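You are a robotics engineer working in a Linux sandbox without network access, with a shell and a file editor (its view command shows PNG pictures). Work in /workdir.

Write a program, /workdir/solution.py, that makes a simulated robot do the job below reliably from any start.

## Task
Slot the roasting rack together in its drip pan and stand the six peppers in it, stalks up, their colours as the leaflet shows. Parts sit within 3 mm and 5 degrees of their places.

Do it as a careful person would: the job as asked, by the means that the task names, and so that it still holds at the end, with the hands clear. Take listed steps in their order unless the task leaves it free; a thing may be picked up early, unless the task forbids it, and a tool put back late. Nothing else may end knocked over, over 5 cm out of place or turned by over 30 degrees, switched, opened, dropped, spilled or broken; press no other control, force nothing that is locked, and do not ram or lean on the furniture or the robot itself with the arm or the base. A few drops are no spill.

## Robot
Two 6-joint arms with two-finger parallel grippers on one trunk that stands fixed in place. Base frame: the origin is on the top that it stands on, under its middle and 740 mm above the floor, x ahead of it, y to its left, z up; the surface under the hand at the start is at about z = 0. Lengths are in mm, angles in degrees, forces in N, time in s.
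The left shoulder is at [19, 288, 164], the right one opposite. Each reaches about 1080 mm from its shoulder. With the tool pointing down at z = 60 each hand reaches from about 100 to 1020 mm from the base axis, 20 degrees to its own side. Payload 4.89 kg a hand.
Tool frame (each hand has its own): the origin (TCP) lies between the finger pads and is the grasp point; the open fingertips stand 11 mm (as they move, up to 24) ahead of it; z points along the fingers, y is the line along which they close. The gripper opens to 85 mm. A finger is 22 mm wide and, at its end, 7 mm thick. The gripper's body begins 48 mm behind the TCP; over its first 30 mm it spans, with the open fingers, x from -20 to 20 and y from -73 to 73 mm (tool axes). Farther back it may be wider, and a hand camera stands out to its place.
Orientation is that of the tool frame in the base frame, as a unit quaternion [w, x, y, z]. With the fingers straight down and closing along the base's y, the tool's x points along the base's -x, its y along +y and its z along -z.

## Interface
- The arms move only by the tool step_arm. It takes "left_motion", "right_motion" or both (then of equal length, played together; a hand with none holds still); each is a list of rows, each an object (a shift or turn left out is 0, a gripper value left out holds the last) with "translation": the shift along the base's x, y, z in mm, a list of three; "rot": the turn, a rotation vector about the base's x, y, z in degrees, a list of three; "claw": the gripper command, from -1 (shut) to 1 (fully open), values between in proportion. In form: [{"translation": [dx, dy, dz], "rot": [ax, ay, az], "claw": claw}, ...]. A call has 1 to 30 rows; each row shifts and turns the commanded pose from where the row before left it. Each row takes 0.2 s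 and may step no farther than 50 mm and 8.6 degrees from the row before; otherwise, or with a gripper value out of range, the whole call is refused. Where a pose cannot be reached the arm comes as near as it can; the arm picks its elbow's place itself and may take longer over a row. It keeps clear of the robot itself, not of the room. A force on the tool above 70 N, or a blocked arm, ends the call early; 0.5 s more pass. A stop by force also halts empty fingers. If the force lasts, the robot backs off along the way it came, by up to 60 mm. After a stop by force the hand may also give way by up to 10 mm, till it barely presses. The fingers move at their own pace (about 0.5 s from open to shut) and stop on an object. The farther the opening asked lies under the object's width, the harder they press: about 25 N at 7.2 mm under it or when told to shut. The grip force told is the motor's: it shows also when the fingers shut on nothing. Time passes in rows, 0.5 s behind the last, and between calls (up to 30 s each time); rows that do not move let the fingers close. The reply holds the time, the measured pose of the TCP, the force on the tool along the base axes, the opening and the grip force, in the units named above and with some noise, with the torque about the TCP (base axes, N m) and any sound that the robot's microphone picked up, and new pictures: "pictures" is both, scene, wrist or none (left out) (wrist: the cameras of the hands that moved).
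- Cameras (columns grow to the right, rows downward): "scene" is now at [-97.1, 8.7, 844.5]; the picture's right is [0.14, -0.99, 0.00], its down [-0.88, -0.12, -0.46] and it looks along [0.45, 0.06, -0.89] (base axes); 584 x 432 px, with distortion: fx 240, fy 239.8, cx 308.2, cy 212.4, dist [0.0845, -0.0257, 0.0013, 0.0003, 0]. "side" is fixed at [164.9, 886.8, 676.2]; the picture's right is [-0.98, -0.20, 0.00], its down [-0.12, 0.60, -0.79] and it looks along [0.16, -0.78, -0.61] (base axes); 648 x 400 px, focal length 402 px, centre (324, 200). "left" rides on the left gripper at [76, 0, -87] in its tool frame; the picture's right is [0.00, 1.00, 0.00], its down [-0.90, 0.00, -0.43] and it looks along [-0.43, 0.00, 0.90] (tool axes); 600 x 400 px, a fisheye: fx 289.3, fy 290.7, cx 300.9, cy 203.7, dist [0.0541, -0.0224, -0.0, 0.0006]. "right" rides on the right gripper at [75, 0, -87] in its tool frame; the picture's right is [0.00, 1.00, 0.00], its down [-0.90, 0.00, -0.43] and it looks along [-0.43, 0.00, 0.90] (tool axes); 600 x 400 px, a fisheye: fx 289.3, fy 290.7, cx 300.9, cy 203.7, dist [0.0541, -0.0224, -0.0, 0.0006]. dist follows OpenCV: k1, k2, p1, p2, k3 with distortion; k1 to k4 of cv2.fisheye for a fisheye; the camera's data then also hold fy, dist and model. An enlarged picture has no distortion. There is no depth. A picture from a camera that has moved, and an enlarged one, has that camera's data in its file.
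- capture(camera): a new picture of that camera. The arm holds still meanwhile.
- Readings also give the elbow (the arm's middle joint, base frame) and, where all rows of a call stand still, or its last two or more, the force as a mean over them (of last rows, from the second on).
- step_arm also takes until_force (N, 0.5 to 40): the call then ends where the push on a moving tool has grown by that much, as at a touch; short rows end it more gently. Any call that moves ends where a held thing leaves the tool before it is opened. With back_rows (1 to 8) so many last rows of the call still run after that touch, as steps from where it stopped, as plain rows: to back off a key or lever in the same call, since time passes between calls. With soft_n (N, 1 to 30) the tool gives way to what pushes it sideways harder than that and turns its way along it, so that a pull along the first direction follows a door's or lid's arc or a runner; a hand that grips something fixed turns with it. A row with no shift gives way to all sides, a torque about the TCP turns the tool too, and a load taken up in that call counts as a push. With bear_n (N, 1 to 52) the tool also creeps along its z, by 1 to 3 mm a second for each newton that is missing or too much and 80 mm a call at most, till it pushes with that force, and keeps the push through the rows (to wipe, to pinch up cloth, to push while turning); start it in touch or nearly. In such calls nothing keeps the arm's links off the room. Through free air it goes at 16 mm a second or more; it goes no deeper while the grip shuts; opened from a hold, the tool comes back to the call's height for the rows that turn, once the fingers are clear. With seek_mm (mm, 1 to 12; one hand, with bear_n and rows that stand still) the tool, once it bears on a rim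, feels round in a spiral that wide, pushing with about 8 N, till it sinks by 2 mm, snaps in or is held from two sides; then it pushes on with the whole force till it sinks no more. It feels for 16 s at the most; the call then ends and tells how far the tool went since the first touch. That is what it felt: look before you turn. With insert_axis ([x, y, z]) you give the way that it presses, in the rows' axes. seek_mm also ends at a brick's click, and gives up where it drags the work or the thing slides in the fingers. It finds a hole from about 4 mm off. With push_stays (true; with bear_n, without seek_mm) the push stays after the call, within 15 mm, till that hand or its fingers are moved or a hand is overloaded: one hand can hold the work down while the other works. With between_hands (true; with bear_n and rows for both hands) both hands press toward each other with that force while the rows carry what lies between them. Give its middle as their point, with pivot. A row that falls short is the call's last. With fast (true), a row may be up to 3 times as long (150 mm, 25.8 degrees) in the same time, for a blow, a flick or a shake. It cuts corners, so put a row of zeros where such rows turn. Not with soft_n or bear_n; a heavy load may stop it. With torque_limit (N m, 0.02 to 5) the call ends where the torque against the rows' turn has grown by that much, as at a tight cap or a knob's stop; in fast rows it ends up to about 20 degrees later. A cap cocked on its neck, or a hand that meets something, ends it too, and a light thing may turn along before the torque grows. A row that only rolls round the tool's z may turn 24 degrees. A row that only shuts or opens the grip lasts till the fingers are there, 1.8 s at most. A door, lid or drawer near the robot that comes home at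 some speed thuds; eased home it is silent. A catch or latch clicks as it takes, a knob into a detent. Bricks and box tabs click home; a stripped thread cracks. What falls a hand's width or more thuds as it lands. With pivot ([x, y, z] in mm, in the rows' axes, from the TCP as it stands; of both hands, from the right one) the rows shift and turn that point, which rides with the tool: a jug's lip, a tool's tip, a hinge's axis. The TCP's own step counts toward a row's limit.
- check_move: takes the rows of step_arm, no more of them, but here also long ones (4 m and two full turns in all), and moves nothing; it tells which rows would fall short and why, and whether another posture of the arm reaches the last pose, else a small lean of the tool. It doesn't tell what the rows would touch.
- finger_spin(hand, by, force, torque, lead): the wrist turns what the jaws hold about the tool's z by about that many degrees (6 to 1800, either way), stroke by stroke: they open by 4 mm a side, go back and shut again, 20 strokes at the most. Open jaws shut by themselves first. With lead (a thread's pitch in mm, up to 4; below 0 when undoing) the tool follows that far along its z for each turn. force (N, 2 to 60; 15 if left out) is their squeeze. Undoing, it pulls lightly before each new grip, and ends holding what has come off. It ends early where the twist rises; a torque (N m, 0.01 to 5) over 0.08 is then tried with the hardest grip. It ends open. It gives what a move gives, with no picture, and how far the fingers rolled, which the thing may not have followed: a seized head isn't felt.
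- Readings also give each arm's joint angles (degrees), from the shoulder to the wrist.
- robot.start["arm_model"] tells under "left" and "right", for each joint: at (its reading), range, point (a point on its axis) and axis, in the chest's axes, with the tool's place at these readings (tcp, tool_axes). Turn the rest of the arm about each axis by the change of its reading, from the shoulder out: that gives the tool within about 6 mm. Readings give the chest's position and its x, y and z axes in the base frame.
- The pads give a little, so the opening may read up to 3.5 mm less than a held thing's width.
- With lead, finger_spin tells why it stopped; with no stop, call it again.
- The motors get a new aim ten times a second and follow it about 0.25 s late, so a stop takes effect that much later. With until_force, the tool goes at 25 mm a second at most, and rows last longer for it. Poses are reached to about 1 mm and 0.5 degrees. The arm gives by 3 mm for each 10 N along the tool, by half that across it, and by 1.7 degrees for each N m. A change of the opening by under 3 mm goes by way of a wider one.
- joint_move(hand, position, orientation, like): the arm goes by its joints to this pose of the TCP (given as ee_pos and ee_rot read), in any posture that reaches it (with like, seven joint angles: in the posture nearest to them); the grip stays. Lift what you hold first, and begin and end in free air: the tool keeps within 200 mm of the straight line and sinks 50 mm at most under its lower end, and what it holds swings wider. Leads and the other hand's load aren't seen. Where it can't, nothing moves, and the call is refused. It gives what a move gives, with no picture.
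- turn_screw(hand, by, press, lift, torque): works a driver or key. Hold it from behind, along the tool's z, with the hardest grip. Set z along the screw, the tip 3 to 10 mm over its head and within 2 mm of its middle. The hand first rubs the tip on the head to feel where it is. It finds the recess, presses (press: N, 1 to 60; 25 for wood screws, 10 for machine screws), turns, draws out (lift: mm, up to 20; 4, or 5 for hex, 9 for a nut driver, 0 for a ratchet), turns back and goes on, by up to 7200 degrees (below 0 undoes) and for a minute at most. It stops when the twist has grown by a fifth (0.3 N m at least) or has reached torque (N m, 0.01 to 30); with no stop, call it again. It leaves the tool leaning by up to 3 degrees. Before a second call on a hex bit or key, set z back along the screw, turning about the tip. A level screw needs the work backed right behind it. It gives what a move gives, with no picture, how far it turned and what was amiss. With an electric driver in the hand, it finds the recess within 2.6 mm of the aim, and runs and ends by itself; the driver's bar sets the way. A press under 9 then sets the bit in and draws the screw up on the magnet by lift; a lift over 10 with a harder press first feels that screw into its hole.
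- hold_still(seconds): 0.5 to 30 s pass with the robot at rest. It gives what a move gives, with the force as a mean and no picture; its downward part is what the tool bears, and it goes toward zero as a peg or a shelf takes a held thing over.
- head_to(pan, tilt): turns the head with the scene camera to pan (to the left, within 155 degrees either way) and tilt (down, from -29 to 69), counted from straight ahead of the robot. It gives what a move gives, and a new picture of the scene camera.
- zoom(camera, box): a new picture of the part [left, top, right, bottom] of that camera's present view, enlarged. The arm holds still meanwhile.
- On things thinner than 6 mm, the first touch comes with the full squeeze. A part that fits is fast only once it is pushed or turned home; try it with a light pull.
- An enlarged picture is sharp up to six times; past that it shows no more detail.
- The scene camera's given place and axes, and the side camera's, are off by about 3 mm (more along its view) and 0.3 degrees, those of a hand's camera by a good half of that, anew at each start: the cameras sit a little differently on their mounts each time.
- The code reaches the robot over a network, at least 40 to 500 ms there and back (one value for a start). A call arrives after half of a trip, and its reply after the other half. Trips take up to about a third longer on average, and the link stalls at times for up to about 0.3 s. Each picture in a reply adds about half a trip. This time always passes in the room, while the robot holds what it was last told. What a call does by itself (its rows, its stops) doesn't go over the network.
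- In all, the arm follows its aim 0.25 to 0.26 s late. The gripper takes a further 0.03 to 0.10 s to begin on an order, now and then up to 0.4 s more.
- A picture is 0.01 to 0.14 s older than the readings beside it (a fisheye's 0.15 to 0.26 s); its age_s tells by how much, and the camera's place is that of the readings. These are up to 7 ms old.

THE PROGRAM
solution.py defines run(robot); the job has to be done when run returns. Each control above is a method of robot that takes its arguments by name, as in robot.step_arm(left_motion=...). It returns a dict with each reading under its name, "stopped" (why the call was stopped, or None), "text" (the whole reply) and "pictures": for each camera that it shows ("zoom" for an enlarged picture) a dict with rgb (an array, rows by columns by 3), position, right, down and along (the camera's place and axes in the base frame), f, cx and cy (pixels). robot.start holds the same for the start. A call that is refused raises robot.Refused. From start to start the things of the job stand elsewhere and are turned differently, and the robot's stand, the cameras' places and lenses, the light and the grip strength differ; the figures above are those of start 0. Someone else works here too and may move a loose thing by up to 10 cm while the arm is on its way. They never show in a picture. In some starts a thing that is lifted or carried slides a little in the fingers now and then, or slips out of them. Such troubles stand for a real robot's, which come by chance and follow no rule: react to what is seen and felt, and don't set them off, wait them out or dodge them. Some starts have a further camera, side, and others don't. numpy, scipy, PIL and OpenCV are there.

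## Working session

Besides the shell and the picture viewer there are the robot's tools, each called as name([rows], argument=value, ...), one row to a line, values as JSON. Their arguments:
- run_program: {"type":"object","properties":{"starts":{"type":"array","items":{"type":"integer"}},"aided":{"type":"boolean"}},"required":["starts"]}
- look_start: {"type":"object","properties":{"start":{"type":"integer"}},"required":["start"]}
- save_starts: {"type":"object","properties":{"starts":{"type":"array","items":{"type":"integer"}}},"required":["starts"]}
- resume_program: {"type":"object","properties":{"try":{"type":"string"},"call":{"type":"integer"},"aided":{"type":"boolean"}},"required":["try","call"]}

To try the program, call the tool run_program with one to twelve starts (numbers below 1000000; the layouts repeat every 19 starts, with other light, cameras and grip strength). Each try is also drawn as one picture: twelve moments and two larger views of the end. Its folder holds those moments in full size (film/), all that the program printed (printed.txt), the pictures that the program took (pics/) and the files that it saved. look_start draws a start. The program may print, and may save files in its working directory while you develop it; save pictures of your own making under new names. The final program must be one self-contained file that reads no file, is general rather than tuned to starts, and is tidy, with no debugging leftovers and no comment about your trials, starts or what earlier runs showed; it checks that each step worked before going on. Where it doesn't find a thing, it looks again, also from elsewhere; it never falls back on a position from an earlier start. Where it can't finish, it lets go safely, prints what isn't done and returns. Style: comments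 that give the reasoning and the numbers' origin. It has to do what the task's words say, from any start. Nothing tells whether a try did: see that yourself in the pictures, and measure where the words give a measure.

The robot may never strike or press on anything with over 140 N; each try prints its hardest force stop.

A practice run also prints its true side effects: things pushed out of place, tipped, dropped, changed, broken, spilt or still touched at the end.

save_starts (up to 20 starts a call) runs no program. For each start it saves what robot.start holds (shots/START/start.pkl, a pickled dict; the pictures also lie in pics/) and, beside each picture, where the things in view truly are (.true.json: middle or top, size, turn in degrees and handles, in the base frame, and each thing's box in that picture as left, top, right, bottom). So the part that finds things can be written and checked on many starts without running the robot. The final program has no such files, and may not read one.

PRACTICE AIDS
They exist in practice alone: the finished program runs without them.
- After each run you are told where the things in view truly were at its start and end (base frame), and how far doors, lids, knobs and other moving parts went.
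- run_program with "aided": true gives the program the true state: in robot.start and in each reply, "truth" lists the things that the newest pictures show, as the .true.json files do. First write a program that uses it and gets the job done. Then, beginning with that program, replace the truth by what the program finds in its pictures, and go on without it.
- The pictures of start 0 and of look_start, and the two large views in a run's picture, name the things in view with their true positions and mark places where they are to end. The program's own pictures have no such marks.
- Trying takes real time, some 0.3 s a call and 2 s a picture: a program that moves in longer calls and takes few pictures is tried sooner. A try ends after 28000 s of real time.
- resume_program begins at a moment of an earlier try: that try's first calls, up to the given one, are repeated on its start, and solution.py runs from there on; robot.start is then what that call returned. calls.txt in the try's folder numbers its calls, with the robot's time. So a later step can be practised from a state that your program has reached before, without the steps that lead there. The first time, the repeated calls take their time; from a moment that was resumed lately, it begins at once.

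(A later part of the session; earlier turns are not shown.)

```bash
cd /workdir && ls -la . src dev runs && wc -l src/* && cat src/70_shop.py
```

```text
.:
total 168
drwxr-xr-x  8 agent agent   4096 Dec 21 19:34 .
drwxr-xr-x 22 root  root    4096 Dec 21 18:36 ..
-rw-r--r--  1 agent agent  24066 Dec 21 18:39 all.txt
drwxr-xr-x  2 agent agent   4096 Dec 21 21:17 dev
drwxr-xr-x  2 agent agent   4096 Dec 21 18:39 pics
drwxr-xr-x 31 agent agent   4096 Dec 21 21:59 runs
drwxr-xr-x 21 agent agent   4096 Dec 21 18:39 shots
-rw-r--r--  1 agent agent 111381 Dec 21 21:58 solution.py
drwxr-xr-x  2 agent agent   4096 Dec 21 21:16 src
drwxr-xr-x  3 agent agent   4096 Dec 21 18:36 start0

dev:
total 152
drwxr-xr-x 2 agent agent  4096 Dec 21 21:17 .
drwxr-xr-x 8 agent agent  4096 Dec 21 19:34 ..
-rw-r--r-- 1 agent agent  8303 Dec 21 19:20 aid1.py
-rw-r--r-- 1 agent agent 12635 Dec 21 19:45 aid2.py
-rw-r--r-- 1 agent agent  1833 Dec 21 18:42 base0.py
-rwxr-xr-x 1 agent agent   631 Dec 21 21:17 build.sh
-rw-r--r-- 1 agent agent  3141 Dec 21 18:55 fitself.py
-rw-r--r-- 1 agent agent  1363 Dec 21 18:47 kin0.py
-rw-r--r-- 1 agent agent  2428 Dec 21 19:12 look1.py
-rw-r--r-- 1 agent agent   605 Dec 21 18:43 mont.py
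-rw-r--r-- 1 agent agent  3661 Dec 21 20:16 mounts.pkl
-rw-r--r-- 1 agent agent  1260 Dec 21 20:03 probe2.py
-rw-r--r-- 1 agent agent  1414 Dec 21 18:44 rect.py
-rw-r--r-- 1 agent agent   599 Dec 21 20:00 show.py
-rw-r--r-- 1 agent agent   655 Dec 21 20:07 t1.py
-rw-r--r-- 1 agent agent  1083 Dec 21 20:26 t10.py
-rw-r--r-- 1 agent agent  2690 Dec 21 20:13 t2.py
-rw-r--r-- 1 agent agent   921 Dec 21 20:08 t3.py
-rw-r--r-- 1 agent agent   917 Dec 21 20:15 t4.py
-rw-r--r-- 1 agent agent   988 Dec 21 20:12 t5.py
-rw-r--r-- 1 agent agent  1090 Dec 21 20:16 t6.py
-rw-r--r-- 1 agent agent  1623 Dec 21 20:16 t7.py
-rw-r--r-- 1 agent agent   777 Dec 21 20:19 t8.py
-rw-r--r-- 1 agent agent  1901 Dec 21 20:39 t9.py
-rw-r--r-- 1 agent agent  1230 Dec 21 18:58 t_kin.py
-rw-r--r-- 1 agent agent  1186 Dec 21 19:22 t_pep.py
-rw-r--r-- 1 agent agent  2461 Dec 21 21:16 t_plan.py
-rw-r--r-- 1 agent agent  1575 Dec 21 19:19 t_rail.py
-rw-r--r-- 1 agent agent  1197 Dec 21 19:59 t_reach.py
-rw-r--r-- 1 agent agent   782 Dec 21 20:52 truth.py
-rw-r--r-- 1 agent agent  1448 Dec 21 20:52 vis.py
-rw-r--r-- 1 agent agent  7719 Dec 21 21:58 wrap.py

runs:
total 124
drwxr-xr-x 31 agent agent 4096 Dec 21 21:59 .
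drwxr-xr-x  8 agent agent 4096 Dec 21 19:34 ..
drwxr-xr-x  4 agent agent 4096 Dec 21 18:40 002_start0
drwxr-xr-x  4 agent agent 4096 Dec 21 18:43 003_start0
drwxr-xr-x  4 agent agent 4096 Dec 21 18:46 004_start2
drwxr-xr-x  4 agent agent 4096 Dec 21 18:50 005_start2
drwxr-xr-x  4 agent agent 4096 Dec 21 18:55 006_start2
drwxr-xr-x  4 agent agent 4096 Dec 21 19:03 007_start0
drwxr-xr-x  4 agent agent 4096 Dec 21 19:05 008_start0
drwxr-xr-x  4 agent agent 4096 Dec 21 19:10 009_start0
drwxr-xr-x  4 agent agent 4096 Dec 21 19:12 010_start0
drwxr-xr-x  4 agent agent 4096 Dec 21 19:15 011_start0
drwxr-xr-x  4 agent agent 4096 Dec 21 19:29 012_start1
drwxr-xr-x  4 agent agent 4096 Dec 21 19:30 012_start9
drwxr-xr-x  4 agent agent 4096 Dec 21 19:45 013_start21
drwxr-xr-x  4 agent agent 4096 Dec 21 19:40 013_start41
drwxr-xr-x  4 agent agent 4096 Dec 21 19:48 014_start19
drwxr-xr-x  4 agent agent 4096 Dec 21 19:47 014_start20
drwxr-xr-x  4 agent agent 4096 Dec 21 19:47 014_start25
drwxr-xr-x  4 agent agent 4096 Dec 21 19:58 014_start26
drwxr-xr-x  4 agent agent 4096 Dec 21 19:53 014_start28
drwxr-xr-x  4 agent agent 4096 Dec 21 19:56 014_start31
drwxr-xr-x  4 agent agent 4096 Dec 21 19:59 014_start36
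drwxr-xr-x  4 agent agent 4096 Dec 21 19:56 014_start43
drwxr-xr-x  4 agent agent 4096 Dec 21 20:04 015_start0
drwxr-xr-x  4 agent agent 4096 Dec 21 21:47 016_start0
drwxr-xr-x  4 agent agent 4096 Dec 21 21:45 016_start2
drwxr-xr-x  4 agent agent 4096 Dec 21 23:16 017_start0
drwxr-xr-x  4 agent agent 4096 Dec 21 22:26 017_start12
drwxr-xr-x  4 agent agent 4096 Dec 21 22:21 017_start2
drwxr-xr-x  4 agent agent 4096 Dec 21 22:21 017_start9

src:
total 132
drwxr-xr-x 2 agent agent  4096 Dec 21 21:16 .
drwxr-xr-x 8 agent agent  4096 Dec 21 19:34 ..
-rw-r--r-- 1 agent agent  4660 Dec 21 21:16 10_geom.py
-rw-r--r-- 1 agent agent 12817 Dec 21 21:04 20_kin.py
-rw-r--r-- 1 agent agent  8872 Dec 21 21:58 30_hand.py
-rw-r--r-- 1 agent agent  6119 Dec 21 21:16 40_parts.py
-rw-r--r-- 1 agent agent  6714 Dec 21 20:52 45_shapes.py
-rw-r--r-- 1 agent agent 15040 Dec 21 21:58 50_vision.py
-rw-r--r-- 1 agent agent  6504 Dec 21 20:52 55_search.py
-rw-r--r-- 1 agent agent 12054 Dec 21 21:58 60_plan.py
-rw-r--r-- 1 agent agent 18113 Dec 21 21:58 70_shop.py
-rw-r--r-- 1 agent agent 12769 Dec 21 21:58 80_job.py
   141 src/10_geom.py
   245 src/20_kin.py
   173 src/30_hand.py
   115 src/40_parts.py
   131 src/45_shapes.py
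   262 src/50_vision.py
   113 src/55_search.py
   216 src/60_plan.py
   325 src/70_shop.py
   266 src/80_job.py
  1987 total


# --------------------------------------------------------------------------------------------
# The workshop: what is known of where things are, and the looking that keeps it true
# --------------------------------------------------------------------------------------------

TABLE = box(np.eye(4), (-50, 650), (-550, 800), (-10, 10))
LOOKOUTS = np.array([(300, 440, 0), (320, -150, 0), (280, 150, 0), (150, -350, 0), (450, 650, 0)], float)
# Views: the bearings from the thing to the camera that suit (or any), the elevation, the distance.
OVERVIEWS = [((), 88, 400), ((0,), 55, 330)]
CLOSE_VIEWS = [((), 85, 260), ((0, 180), 50, 260), ((90, 270), 50, 260)]
# From all round, near and far, so that a camera's shift can be told from its turn.
PAN_VIEWS = [((0,), 60, 250), ((120,), 60, 250), ((240,), 60, 250), ((), 85, 180), ((), 38, 330)]

# Spreads along and about a thing's own axes: at rest as it should lie, fallen, and in its seat.
RESTING = {"end": ((4, 3, 0.3), (1, 0.3, 2)), "rail": ((4, 3, 0.3), (1, 0.2, 2)),
           "plate": ((4, 4, 1.2), (1, 1, 2)), "pepper": ((1.5, 3, 4), (5, 2, 0))}
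FLAT_ON_TABLE = (4, 4, 0), (0, 0, 2)
FALLEN = {"end": ((5, 5, 5), (15, 5, 5)), "rail": ((5, 5, 5), (20, 3, 3)),
          "plate": ((5, 5, 5), (6, 6, 4)), "pepper": ((5, 5, 5), (8, 8, 0))}
SEATED = {"end": ((1.5, 1.5, 3), (3, 2, 1)), "rail": ((1.5, 1.5, 3), (4, 2, 1)),
          "plate": ((1.5, 1.5, 3), (3, 2, 1)), "pepper": ((0.5, 0.5, 3), (4, 4, 0))}
# Along and about the tool's axes: between flat pads a sheet can only slide and pivot.
PINCHED = (6, 0.25, 6), (0.3, 5, 0.3)
ROUND_IN_HAND = (6, 1, 6), (3, 6, 3)
# The sheets that stand in a board's holders, and how.
HOLDERS = {"rack board": ("rail", [shift(0, y, BOARD_TOP) for y in (-100, -52)]),
           "pepper board": ("end", [shift(x, 0, BOARD_TOP) @ turn(z=90) for x in (-115, -68)])}


def rests(part, level, fallen):
    """The ways in which a thing may lie on a level surface."""
    if part.kind == "pepper":  # its axis rises by 7 degrees to the stalk
        return [shift(z=level + 13) @ turn(y=83) @ shift(z=-MIDDLES["pepper"])]
    flat = [shift(z=level + 5) @ turn(x=90)] * (fallen and part.kind in ("end", "rail"))
    return [shift(z=level)] + flat


def fit_loosely(part, guess, pictures, boxes, spreads):
    guess = part.alike(guess)[0]
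    return Fit(part, guess, freedom(guess, *spreads.get(part.kind, FLAT_ON_TABLE)), pictures, boxes)


def round_about(place, reach):
    return box(shift(*place[:2]), (-reach, reach), (-reach, reach), (-10, 10))


class Workshop:
    def __init__(self, robot):
        self.robot = robot
        self.hands = left, right = Hand(robot, "left"), Hand(robot, "right")
        left.other, right.other = right, left
        self.lenses = {camera: Picture(data, NO_LOAD, None) for camera, data in robot.start["pictures"].items()}
        self.leaflet, self.pan = Part("leaflet"), Part("pan")
        self.boards = [Part(kind) for kind in HOLDERS]
        self.pieces = ([Part(kind) for kind in ("plate", "end", "end", "rail", "rail")]
                       + [Part("pepper", colour) for colour in COLOURS * 2])
        self.colours = None  # for the holes, as the leaflet shows them
        self.homes = []  # the kind and the first place of each piece

    def boxes(self, *but):
        return [solid for part in [self.leaflet, self.pan] + self.boards + self.pieces
                if part.pose is not None and part not in but for solid in part.boxes()]

    def obstacles(self, *but):
        """The boxes, and all the room that a thing might take up whose place is not known."""
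        boxes = self.boxes(*but)
        if self.leaflet.pose is None:
            boxes.append(box(np.eye(4), (400, 900), (-600, 800), (0, 295)))
        if any(part.pose is None for part in [self.pan] + self.pieces):
            boxes.append(box(np.eye(4), (-50, 900), (-600, 800), (0, TALLEST - 15)))
        return boxes

    def lying(self):
        """The pieces that are known to be neither in a hand nor in the rack."""
        held = [hand.part for hand in self.hands]
        return [part for part in self.pieces if part.pose is not None and part.seat is None and part not in held]

    # ---- Pictures

    def photograph(self, hand=None, target=None):
        """A picture by a hand's camera or else the head's; with a target, enlarged round that."""
        camera = hand.side if hand else "scene"
        if target is None:
            data = self.robot.capture(camera=camera)["pictures"][camera]
        else:
            lens, half = self.lenses[camera], 140 if hand else 50
            if hand:
                target = apply(lens.pose @ inverse(hand.pose @ CAMERA_IN_TOOL), target)
            u, v = np.clip(lens.project(target), half, np.array(lens.rgb.shape[1::-1]) - half).astype(int).tolist()
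            data = self.robot.zoom(camera=camera, box=[u - half, v - half, u + half, v + half])["pictures"]["zoom"]
        arms = np.vstack([arm_balls(arm.side, arm.joints, arm.pose, arm.opening) for arm in self.hands])
        return Picture(data, arms, hand.mount if hand else None)

    @staticmethod
    def is_parked(hand):
        return np.abs(hand.joints - PARKED).max() < 3

    def park(self, hand):
        if not self.is_parked(hand):
            hand.travel(skeleton(hand.side, PARKED)[0][0], self.obstacles(hand.part), FULL_OPENING)

    def take_view(self, hand, points, view, boxes, to_come=()):
        """Brings an empty hand's camera to where it sees the points; returns whether it could.

        boxes may hide them; to_come are poses that the other hand must still be able to take."""
        bearings, elevation, distance = view
        poses, costs = [], []
        for bearing, higher, farther, roll in itertools.product(
                range(0, 360, 20), (0, -12, 12, 24), (0, 70), (90, 270, 0, 180)):
            if elevation + higher <= 90:  # the target lies 12 degrees off the axis, away from the fingers
                poses.append(turn(z=bearing) @ turn(y=90 - elevation - higher) @ shift(z=distance + farther)
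                             @ DOWN @ turn(z=roll) @ turn(x=-12))
                off = min((abs((bearing - wanted + 180) % 360 - 180) for wanted in bearings), default=0)
                costs.append(off + 1.5 * abs(higher) + farther / 4 + 15 * (roll % 180 == 0))
        cameras = shift(*points.mean(0)) @ np.array(poses)
        tools = cameras @ inverse(CAMERA_IN_TOOL)
        joints, obstacles, other = solve_all(hand.side, tools), self.obstacles(), hand.other
        costs = costs + np.abs(joints - hand.joints).sum(1) / 15
        good = np.argsort(costs)[:np.isfinite(costs).sum()]
        for posture in [other.joints] + [solve_all(other.side, [pose]) for pose in to_come]:
            if len(good) and np.isfinite(posture).all():
                good = good[hand.clearance(joints[good], obstacles, 20.0, FULL_OPENING, other=posture) > 5]
        arm = arm_balls(other.side, other.joints, other.pose, other.opening)

        def cost(k):
            eye = cameras[k, :3, 3]
            return costs[k] + 100 * np.mean(behind_balls(eye, points, arm) | hidden(eye, points, boxes))

        for k in sorted(good[:80], key=cost)[:3]:
            with contextlib.suppress(NoWay):
                hand.travel(tools[k], obstacles, FULL_OPENING)
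                hand.rest()
                return True
        return False

    def look_at(self, target, views, enlarged=False, hand=None):
        """Pictures of a place from these views, by the empty hand on its side unless one is named."""
        free = [hand] if hand else [hand for hand in self.hands[::1 if target[1] > 60 else -1] if not hand.part]
        for hand in free:
            if not hand.other.part:
                self.park(hand.other)
            pictures = [self.photograph(hand, target if enlarged else None)
                        for view in views if self.take_view(hand, target[None], view, self.leaflet_boxes())]
            if pictures:
                return pictures
        return []

    def leaflet_boxes(self):
        return [] if self.leaflet.pose is None else self.leaflet.boxes()

    # ---- Finding things

    def is_possible(self, part, pose, pictures):
        """Whether a piece there would take up no other's room, and show its own colour."""
        if part not in self.pieces:
            return True
        balls = carried(pose, part.balls)[:, :3]
        taken = box_distance(balls, self.boxes(part, self.pan, *self.boards)) < 1.0
        return (taken.mean() < 0.25 and balls[:, 2].min() > -4
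                and (not part.colour or has_its_colour(part, pose, pictures, self.boxes(part))))

    def candidates(self, part, pictures, area, level, fallen):
        """Fits of the thing at the places in the area where the pictures show something like it."""
        guesses = [guess for rest in rests(part, level, fallen)
                   for guess in search(part, rest, pictures, self.leaflet_boxes(), area, 4)]
        # A sheet on its side, or a half-built rack, differs but little from itself turned round.
        guesses += [about(part.middle(guess), turn(z=180)) @ guess
                    for guess in guesses if part.riders or (lean(guess) > 45 and not part.colour)]
        return [fit_loosely(part, guess, pictures, self.boxes(part), FALLEN if fallen else RESTING)
                for guess in guesses]

    def find(self, parts, pictures, level):
        """Gives their places to those of the things that the pictures show lying as they should."""
        sorts = {part.name: part for part in parts}.values()
        fits = [(fit, sort.name) for sort in sorts for fit in self.candidates(sort, pictures, TABLE, level, False)]
        for fit, name in sorted(fits, key=lambda found: -found[0].support):
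            part = next((part for part in parts if part.name == name and part.pose is None), None)
            if part and fit.good and self.is_possible(part, fit.pose, pictures):
                part.move_to(fit.pose)

    def find_boards(self, pictures):
        """A board is hard to tell from the table, so it is sought under the sheets that stand on it."""
        for board in self.boards:
            kind, holders = HOLDERS[board.kind]
            guesses = [same @ inverse(holder) for sheet in self.lying() if sheet.kind == kind and lean(sheet.pose) < 8
                       for same in sheet.alike(sheet.pose) for holder in holders]
            guesses = [shift(*guess[:2, 3]) @ turn(z=heading(guess)) for guess in guesses]
            fits = [fit_loosely(board, guess, pictures, self.boxes(board), RESTING)
                    for guess in guesses + [board.pose] * (board.pose is not None)]
            best = max((fit for fit in fits if fit.seen > 80), key=lambda fit: fit.support, default=None)
            if best and (best.good or board.pose is None):
                board.pose = best.pose

    def review(self, pictures):
        """Follows the lying pieces that the pictures show, and gives up the places of those gone."""
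        for part in self.lying():
            fit = fit_loosely(part, part.pose, pictures, self.boxes(part), RESTING)
            if fit.seen > 100 and fit.support > SURE and not part.within(fit.pose, 2.5, 2.5):
                part.pose = fit.pose
            elif fit.seen > 100 and fit.support < UNLIKELY:
                part.lose()

    def locate(self, part):
        """Seeks a thing round its last place, then all over the table; returns whether it is found."""
        stations = [(place, OVERVIEWS) for place in LOOKOUTS]
        likely = [] if part.last_seen is None else [part.last_seen]
        if likely:
            stations.insert(0, (part.middle(part.last_seen) * [1, 1, 0], CLOSE_VIEWS))
        levels = [PAN_FLOOR] if part in self.pieces else [0.0]
        if part in self.pieces and self.pan.pose is not None:  # it may have fallen into or on to the rack
            likely += [self.pan.pose @ seat for seat in SEATS[part.kind] if not self.is_filled(seat)]
            levels += [RACK_TOP] * bool(self.pan.riders)
        for place, views in stations:
            pictures = self.look_at(place, views)
            if not pictures:
                continue
            self.review(pictures)
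            fits = [fit_loosely(part, guess, pictures, self.boxes(part), FALLEN) for guess in likely]
            for level in levels:
                fits += self.candidates(part, pictures, round_about(place, 220), level, True)
            fits = [fit for fit in fits
                    if fit.support > UNLIKELY and fit.seen > 40 and self.is_possible(part, fit.pose, pictures)]
            for fit in sorted(fits, key=lambda fit: -fit.support)[:2]:
                close = self.look_at(part.middle(fit.pose), CLOSE_VIEWS, True) or pictures
                fit = fit_loosely(part, fit.pose, close, self.boxes(part), FALLEN)
                if fit.good and self.is_possible(part, fit.pose, close):
                    part.move_to(fit.pose)
                    self.find_boards(pictures)
                    return True
        return False

    def find_missing(self):
        """Finds whatever is not known to be anywhere. The job goes on without a piece that is gone."""
        for thing in (self.leaflet, self.pan):
            if thing.pose is None and not self.locate(thing):
                raise Setback(f"the {thing.name} is nowhere to be seen")
        while part := next((part for part in self.pieces if part.pose is None), None):
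            if not self.locate(part):
                print(f"One {part.name} is nowhere to be seen.")
                self.pieces.remove(part)

    def survey(self):
        """Finds everything, and on the way measures how the hand cameras sit on their mounts."""
        for hand in self.hands:
            self.park(hand)
        pictures = [self.photograph(hand) for hand in (None, *self.hands)]
        for thing in (self.leaflet, self.pan):
            self.find([thing], pictures, 0.0)
            if thing.pose is None and not self.locate(thing):
                raise Setback(f"the {thing.name} is nowhere to be seen")
        self.colours = self.colours or self.read_leaflet()
        views = [self.look_at(self.pan.middle(), PAN_VIEWS, hand=hand) for hand in self.hands]
        mounts, fewest = calibrate(self.pan, views, self.leaflet_boxes())
        if fewest < 4:
            self.pan.lose()
            raise Setback("the views of the pan do not agree")
        for hand, mount in zip(self.hands, mounts):
            hand.mount = mount
        pictures = [picture for place in LOOKOUTS[1::-1] for picture in self.look_at(place, OVERVIEWS)]
        self.find(self.pieces, pictures, BOARD_TOP)
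        self.find_boards(pictures)
        self.homes = [(part.kind, part.pose) for part in self.lying()]

    def read_leaflet(self):
        """The colours for the holes: through the head's camera, or else from nearer by."""
        panel = apply(self.leaflet.pose @ SHEET_OF_LEAFLET, [130, 60, 0])
        colours = read_colours(self.photograph(None, panel), self.leaflet)
        for view in (((180,), 55, 300), ((140, 220), 45, 250), ((180,), 70, 220)):
            if not colours:
                pictures = self.look_at(panel, [view], True)
                colours = pictures and read_colours(pictures[0], self.leaflet)
        return colours

    # ---- Measuring

    def observe(self, hand, to_come=()):
        """Brings the other hand's camera to look at what this hand holds, square to its slipping."""
        part = hand.part
        bearing = heading((hand.pose if part.colour else part.pose) @ turn(z=90))
        points = carried(part.pose, part.balls)[::1 if part.colour else 3, :3]
        if not self.take_view(hand.other, points, ((bearing, bearing + 180), 42, 280), self.boxes(part), to_come):
            raise Setback(f"the {hand.other.side} hand finds no view of the {part.name}")

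    def both_views(self, hand, target):
        hand.rest()
        return [self.photograph(hand), self.photograph(hand.other, target)]

    def measure(self, hand, pictures):
        """Finds out how the part now lies in the fingers."""
        part, fits = hand.part, []
        for slide, pivot in [(0, 0), *itertools.product((0, 20, -20), (14, -14, 28, -28)), (25, 0), (-25, 0)]:
            guess = hand.pose @ shift(x=slide) @ turn(y=pivot) @ inverse(hand.grip)
            free = freedom(hand.pose, *(ROUND_IN_HAND if part.colour else PINCHED), part.middle(guess) - hand.pose[:3, 3])
            fits.append(Fit(part, guess, free, pictures, self.boxes(part)))
            if fits[-1].good and fits[-1].support > SURE:
                break
        best = max(fits, key=lambda fit: fit.support * fit.good)
        if not best.good:
            raise Setback(f"the pictures do not show how the {part.name} lies in the hand")
        part.pose, hand.grip = best.pose, inverse(best.pose) @ hand.pose

    def follow_pan(self, pictures):
        """Checks that the pan is where it was, follows it if nudged, and sets the pictures right by it."""
        pan, boxes = self.pan, self.boxes(self.pan, *self.pan.riders)
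        fit = fit_loosely(pan, pan.pose, pictures, boxes, RESTING)
        if not fit.good:
            pan.lose()
            raise Setback("the pan is not where it was")
        if not pan.within(fit.pose, 1.2, 0.6):  # less than that is the pictures' own error
            pan.move_to(fit.pose)
        Fit(pan, pan.pose, freedom(pan.pose, (0.1, 0.1, 0), (0, 0, 0.05)), pictures, boxes).align(pictures)
        return pictures

    def look_at_rack(self):
        return self.follow_pan(self.look_at(self.pan.middle() + 50 * UP, CLOSE_VIEWS, True))

    def is_filled(self, seat):
        return any(rider.seat is seat for rider in self.pan.riders)

    def sits(self, part, seat, pictures):
        """Whether the part is seen in its seat, with room for the error of measuring (about 1 mm)."""
        wanted = self.pan.pose @ seat
        fit = Fit(part, wanted, freedom(wanted, *SEATED[part.kind]), pictures, self.boxes(part))
        return fit.good and part.within(wanted, 2.3, 3.8, fit.pose)
```

```bash
cd /workdir && cat src/80_job.py
```

```text
# --------------------------------------------------------------------------------------------
# The job
# --------------------------------------------------------------------------------------------

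# The middle holes are filled first: the outer ones leave the hand more room beside a neighbour.
HOLE_ORDER = (1, 4, 0, 2, 3, 5)
# Aims beside the seat, in the part's own axes. The plate's slots have only 1 mm of play to each side.
DITHER = ((0, 0), (0, 0), (1.5, 0), (-1.5, 0), (0, 1.5), (0, -1.5))
# A pepper let go this high above its seat still has play in the hole, and rights itself as it drops.
PEPPER_DROP = 7.0


class Job:
    def __init__(self, robot):
        self.shop = Workshop(robot)
        self.troubles = 0  # since the last grasp

    def planner(self, part, seat):
        shop = self.shop
        homes = [home for kind, home in shop.homes if kind == part.kind]
        return Planner(shop.hands, part, shop.pan.pose @ seat, shop.boxes(part), homes)

    def holder(self):
        return next((hand for hand in self.shop.hands if hand.part), None)

    # ---- Getting hold of a part

    def take(self, hand, part, pose, grasp):
        """Grips the part, lying or held out by the other hand, after a last look from close by."""
        shop = self.shop
        hand.travel(backed(pose @ grasp.pose, APPROACH), shop.obstacles(), grasp.opening)
        if hand.other.part:
            shop.measure(hand.other, shop.both_views(hand, part.middle()))
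        else:
            hand.rest()
            pictures = [shop.photograph(hand), shop.photograph(hand, part.middle())]
            fit = fit_loosely(part, pose, pictures, shop.boxes(part), RESTING)
            if fit.good:
                part.pose = fit.pose
            elif part.last_seen is None or not part.within(part.last_seen, 4.0, 4.0):
                part.lose()  # unless a search has only just confirmed this place
                raise Setback(f"the {part.name} is not where it was")
        tool = part.nearest(part.pose, pose) @ grasp.pose
        way = [hand.pose, backed(tool, APPROACH), tool]
        if hand.reaches(way, shop.boxes(part), grasp.opening, other=hand.other.joints) < -2:
            raise Setback(f"the {part.name} has shifted too far for this grasp")
        if hand.creep(backed, tool, np.array([APPROACH, 24, 8, 0]) + 6 * grasp.by_touch):
            self.miss(hand, part, "touched something short of")
        if grasp.by_touch and hand.feel(backed(hand.aim, -10.0), 4.0, 1.0):
            hand.go(backed(hand.aim, 0.8 + fingertip(grasp.width) - fingertip(grasp.opening)))
        hand.set_opening(SQUEEZE[part.kind])
        if not SQUEEZE[part.kind] + 1.5 < hand.opening < grasp.width + 4:
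            hand.set_opening(grasp.opening)
            self.miss(hand, part, "did not close on")
        hand.part, hand.grip, self.troubles = part, grasp.pose, 0
        part.pose = hand.pose @ inverse(hand.grip)

    @staticmethod
    def miss(hand, part, how):
        if not hand.other.part:
            part.lose()
        raise Setback(f"the {hand.side} hand {how} the {part.name}")

    def fetch(self, name, seat):
        """Picks up the easiest part of this name; but first one that lies in the pan, being in the way."""
        shop = self.shop
        parts = [part for part in shop.lying() if part.name == name]
        parts = [part for part in parts if box_distance(part.middle() * [1, 1, 0], shop.pan.boxes()) < 10] or parts
        for part in parts:
            if part.within(shop.pan.pose @ seat, 10.0, 20.0) and self.accept(part, seat, shop.look_at_rack()):
                return
        for plan in (Planner.direct, Planner.indirect):
            picks = [(pick, part) for part in parts if (pick := plan(self.planner(part, seat), part.pose))]
            if picks:
                (_, hand, pose, grasp), part = min(picks, key=lambda option: option[0].cost)
                shop.park(hand.other)
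                self.take(hand, part, pose, grasp)
                hand.go(raised(hand.aim, LIFT), 10.0)
                return
        for part in parts:
            part.lose()
        raise Setback(f"no {name} lies within reach")

    def hand_over(self, giver, planner, pose, grasp):
        shop, part = self.shop, giver.part
        shop.park(giver.other)
        giver.travel(pose @ giver.grip, shop.obstacles(part))
        shop.observe(giver)
        shop.measure(giver, shop.both_views(giver, part.middle()))
        if not (side_by_side(giver.grip, grasp.pose) and planner.can_meet(giver, giver.grip, grasp, part.pose, 0.0)):
            raise Setback(f"the {part.name} has slid too far for this hand-over")
        self.take(giver.other, part, part.pose, grasp)
        giver.let_go()

    def lay_down(self, hand, pose):
        shop, part = self.shop, hand.part
        shop.park(hand.other)
        hand.travel(raised(pose @ hand.grip, LIFT), shop.obstacles(part))
        with contextlib.suppress(Setback):  # unmeasured, it still goes down by touch
            shop.observe(hand, [pose @ hand.grip])
            shop.measure(hand, shop.both_views(hand, part.middle()))
        if not hand.creep(raised, part.nearest(pose) @ hand.grip, (35, 28, 22)):
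            hand.feel(raised(hand.aim, -24.0), 4.0, 1.5)
        hand.let_go()
        part.pose = pose

    # ---- Seating it

    def deliver(self, hand, seat):
        """Seats the part if this grip allows it, or else brings about a better grip."""
        planner = self.planner(hand.part, seat)
        if self.troubles < 4:
            if placing := planner.placing(hand, hand.grip, hand.loose):
                return self.insert(hand, seat, placing[1])
            if meeting := planner.hand_over(hand, hand.grip, False) or planner.hand_over(hand, hand.grip, True):
                return self.hand_over(hand, planner, *meeting)
        place = planner.better_place(hand, hand.grip, hand.loose)
        return self.put_down(hand) if place is None else self.lay_down(hand, place)

    def put_down(self, hand):
        """Lays the part in a free place or, failing that, on whatever is under it."""
        part = hand.part
        for pose in self.planner(part, SEATS[part.kind][0]).free_places(hand, hand.grip, hand.loose):
            with contextlib.suppress(NoWay):
                return self.lay_down(hand, pose)
        hand.feel(raised(hand.aim, -carried(part.pose, part.balls)[:, 2].min()), 4.0, 2.0)
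        hand.let_go()
        return part.lose()

    def insert(self, hand, seat, wanted):
        """Holds the part over its seat, measures it against the pan, and feels it down."""
        shop, part = self.shop, hand.part
        entry, place = ENTRY[part.kind], wanted @ hand.grip
        shop.park(hand.other)
        hand.travel(raised(place, entry + HOVER), shop.obstacles(part))
        shop.observe(hand, [place, backed(place, APPROACH)])
        shop.measure(hand, shop.follow_pan(shop.both_views(hand, (part.middle() + part.middle(wanted)) / 2)))
        for aside in DITHER:
            place = part.nearest(shop.pan.pose @ seat) @ shift(*aside) @ hand.grip
            way = [raised(place, entry + 4), place, backed(place, APPROACH)]
            if hand.reaches(way, shop.boxes(part), hand.loose, other=hand.other.joints) < -2:
                raise Setback(f"the {part.name} has slid too far to be seated from here")
            if not hand.creep(raised, place, entry + np.array([20, 15, 10, 6, 3])) and self.lower(hand, seat):
                break
            hand.go(raised(hand.aim, entry + 6 - self.height(part, seat)), 4.0)
        else:
            raise Setback(f"the {part.name} does not go in")
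        hand.let_go()
        if not self.accept(part, seat, shop.follow_pan(shop.both_views(hand, part.middle()))):
            part.lose()
            raise Setback(f"the {part.name} is not seen to sit in its place")

    def height(self, part, seat):
        return (part.middle() - part.middle(self.shop.pan.pose @ seat))[2]

    def lower(self, hand, seat):
        """Feels the part straight down; returns whether it is then far enough in to be let go.

        A sheet let go early jams, so it is taken right home: gently, then harder past a lead-in."""
        shop, part = self.shop, hand.part
        for force in (4.0, 4.0, 7.0):
            if part.colour:
                hand.feel(raised(hand.aim, PEPPER_DROP - self.height(part, seat)), force, 2.0)
                if self.height(part, seat) < 2 * PEPPER_DROP:
                    return True
            else:
                hand.feel(raised(hand.aim, -2.5 - self.height(part, seat)), force, 1.2)
            shop.measure(hand, shop.follow_pan(shop.both_views(hand, part.middle())))
            if part.within(shop.pan.pose @ seat, *((2 * PEPPER_DROP, 8.0) if part.colour else (2.0, 2.5))):
                return True
            if self.height(part, seat) > ENTRY[part.kind] - 2:
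                break
        return False

    def accept(self, part, seat, pictures):
        """Counts the part as seated if the pictures show it so."""
        pan = self.shop.pan
        if self.shop.sits(part, seat, pictures):
            part.seat, part.pose = seat, pan.pose @ seat
            pan.riders.append(part)
        return part.seat is seat

    # ---- The whole

    def recover(self):
        """After a setback: owns up to what has been dropped, and takes the hands out of the work."""
        for hand in self.shop.hands:
            if hand.part and not hand.feels_part():
                part, hand.part = hand.part, None
                if hand.other.part is not part:
                    part.lose()
        for hand in self.shop.hands:
            hand.rise(self.shop.boxes(hand.part))

    def persist(self, action, is_done, tries):
        """Repeats an action till its aim is met, recovering from setbacks; returns whether it is."""
        upset = False
        for _ in range(tries):
            if is_done() and not upset:
                break
            try:
                if upset:
                    self.recover()
                upset = False
                if not is_done():
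                    action()
            except Setback as trouble:
                print(f"Setback: {trouble}.")
                upset, self.troubles = True, self.troubles + 1
        return is_done()

    def advance(self, name, seat):
        """The next step toward filling the seat."""
        self.shop.find_missing()
        if hand := self.holder():
            self.deliver(hand, seat)
        else:
            self.fetch(name, seat)

    def inspect(self):
        """Looks the rack over. A pepper that has been disturbed since is due to be set again."""
        shop = self.shop
        shop.find_missing()
        pictures = shop.look_at_rack()
        for part in [rider for rider in shop.pan.riders if not shop.sits(rider, rider.seat, pictures)]:
            if part.colour:
                shop.pan.riders.remove(part)
                part.seat = None
                part.lose()
            else:
                print(f"A last look does not confirm that one {part.name} still sits in its place.")
        self.inspected = True

    def steps(self):
        """The leaflet's steps, each as the name of a part and its seat."""
        steps = [(kind, seat) for kind in STEEL for seat in SEATS[kind]]
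        colours = self.shop.colours or ["unknown"] * len(HOLES)
        return steps + [(f"{colours[hole]} pepper", SEATS["pepper"][hole]) for hole in HOLE_ORDER]

    def build(self):
        """Goes through the steps that are not done; steel that is missing ends it, as all rests on it."""
        shop = self.shop
        for name, seat in self.steps():
            if not shop.is_filled(seat) and any(part.name == name and part.seat is None for part in shop.pieces):
                self.persist(functools.partial(self.advance, name, seat), functools.partial(shop.is_filled, seat), 14)
                self.persist(lambda: self.put_down(self.holder()), lambda: not self.holder(), 3)
            if name in STEEL and not shop.is_filled(seat):
                return


def run(robot):
    job = Job(robot)
    shop = job.shop
    if job.persist(shop.survey, lambda: bool(shop.homes), 4):
        for _ in range(3):
            job.build()
            seated, job.inspected = len(shop.pan.riders), False
            job.persist(job.inspect, lambda: job.inspected, 3)
            if len(shop.pan.riders) == seated:
                break
    for hand in shop.hands:
        job.persist(functools.partial(shop.park, hand), lambda hand=hand: shop.is_parked(hand), 3)
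    left = [name for name, seat in job.steps() if not shop.is_filled(seat)]
    print("Not in place: " + ", ".join(left) + "." if left else "The rack is built and the peppers stand in it.")
```

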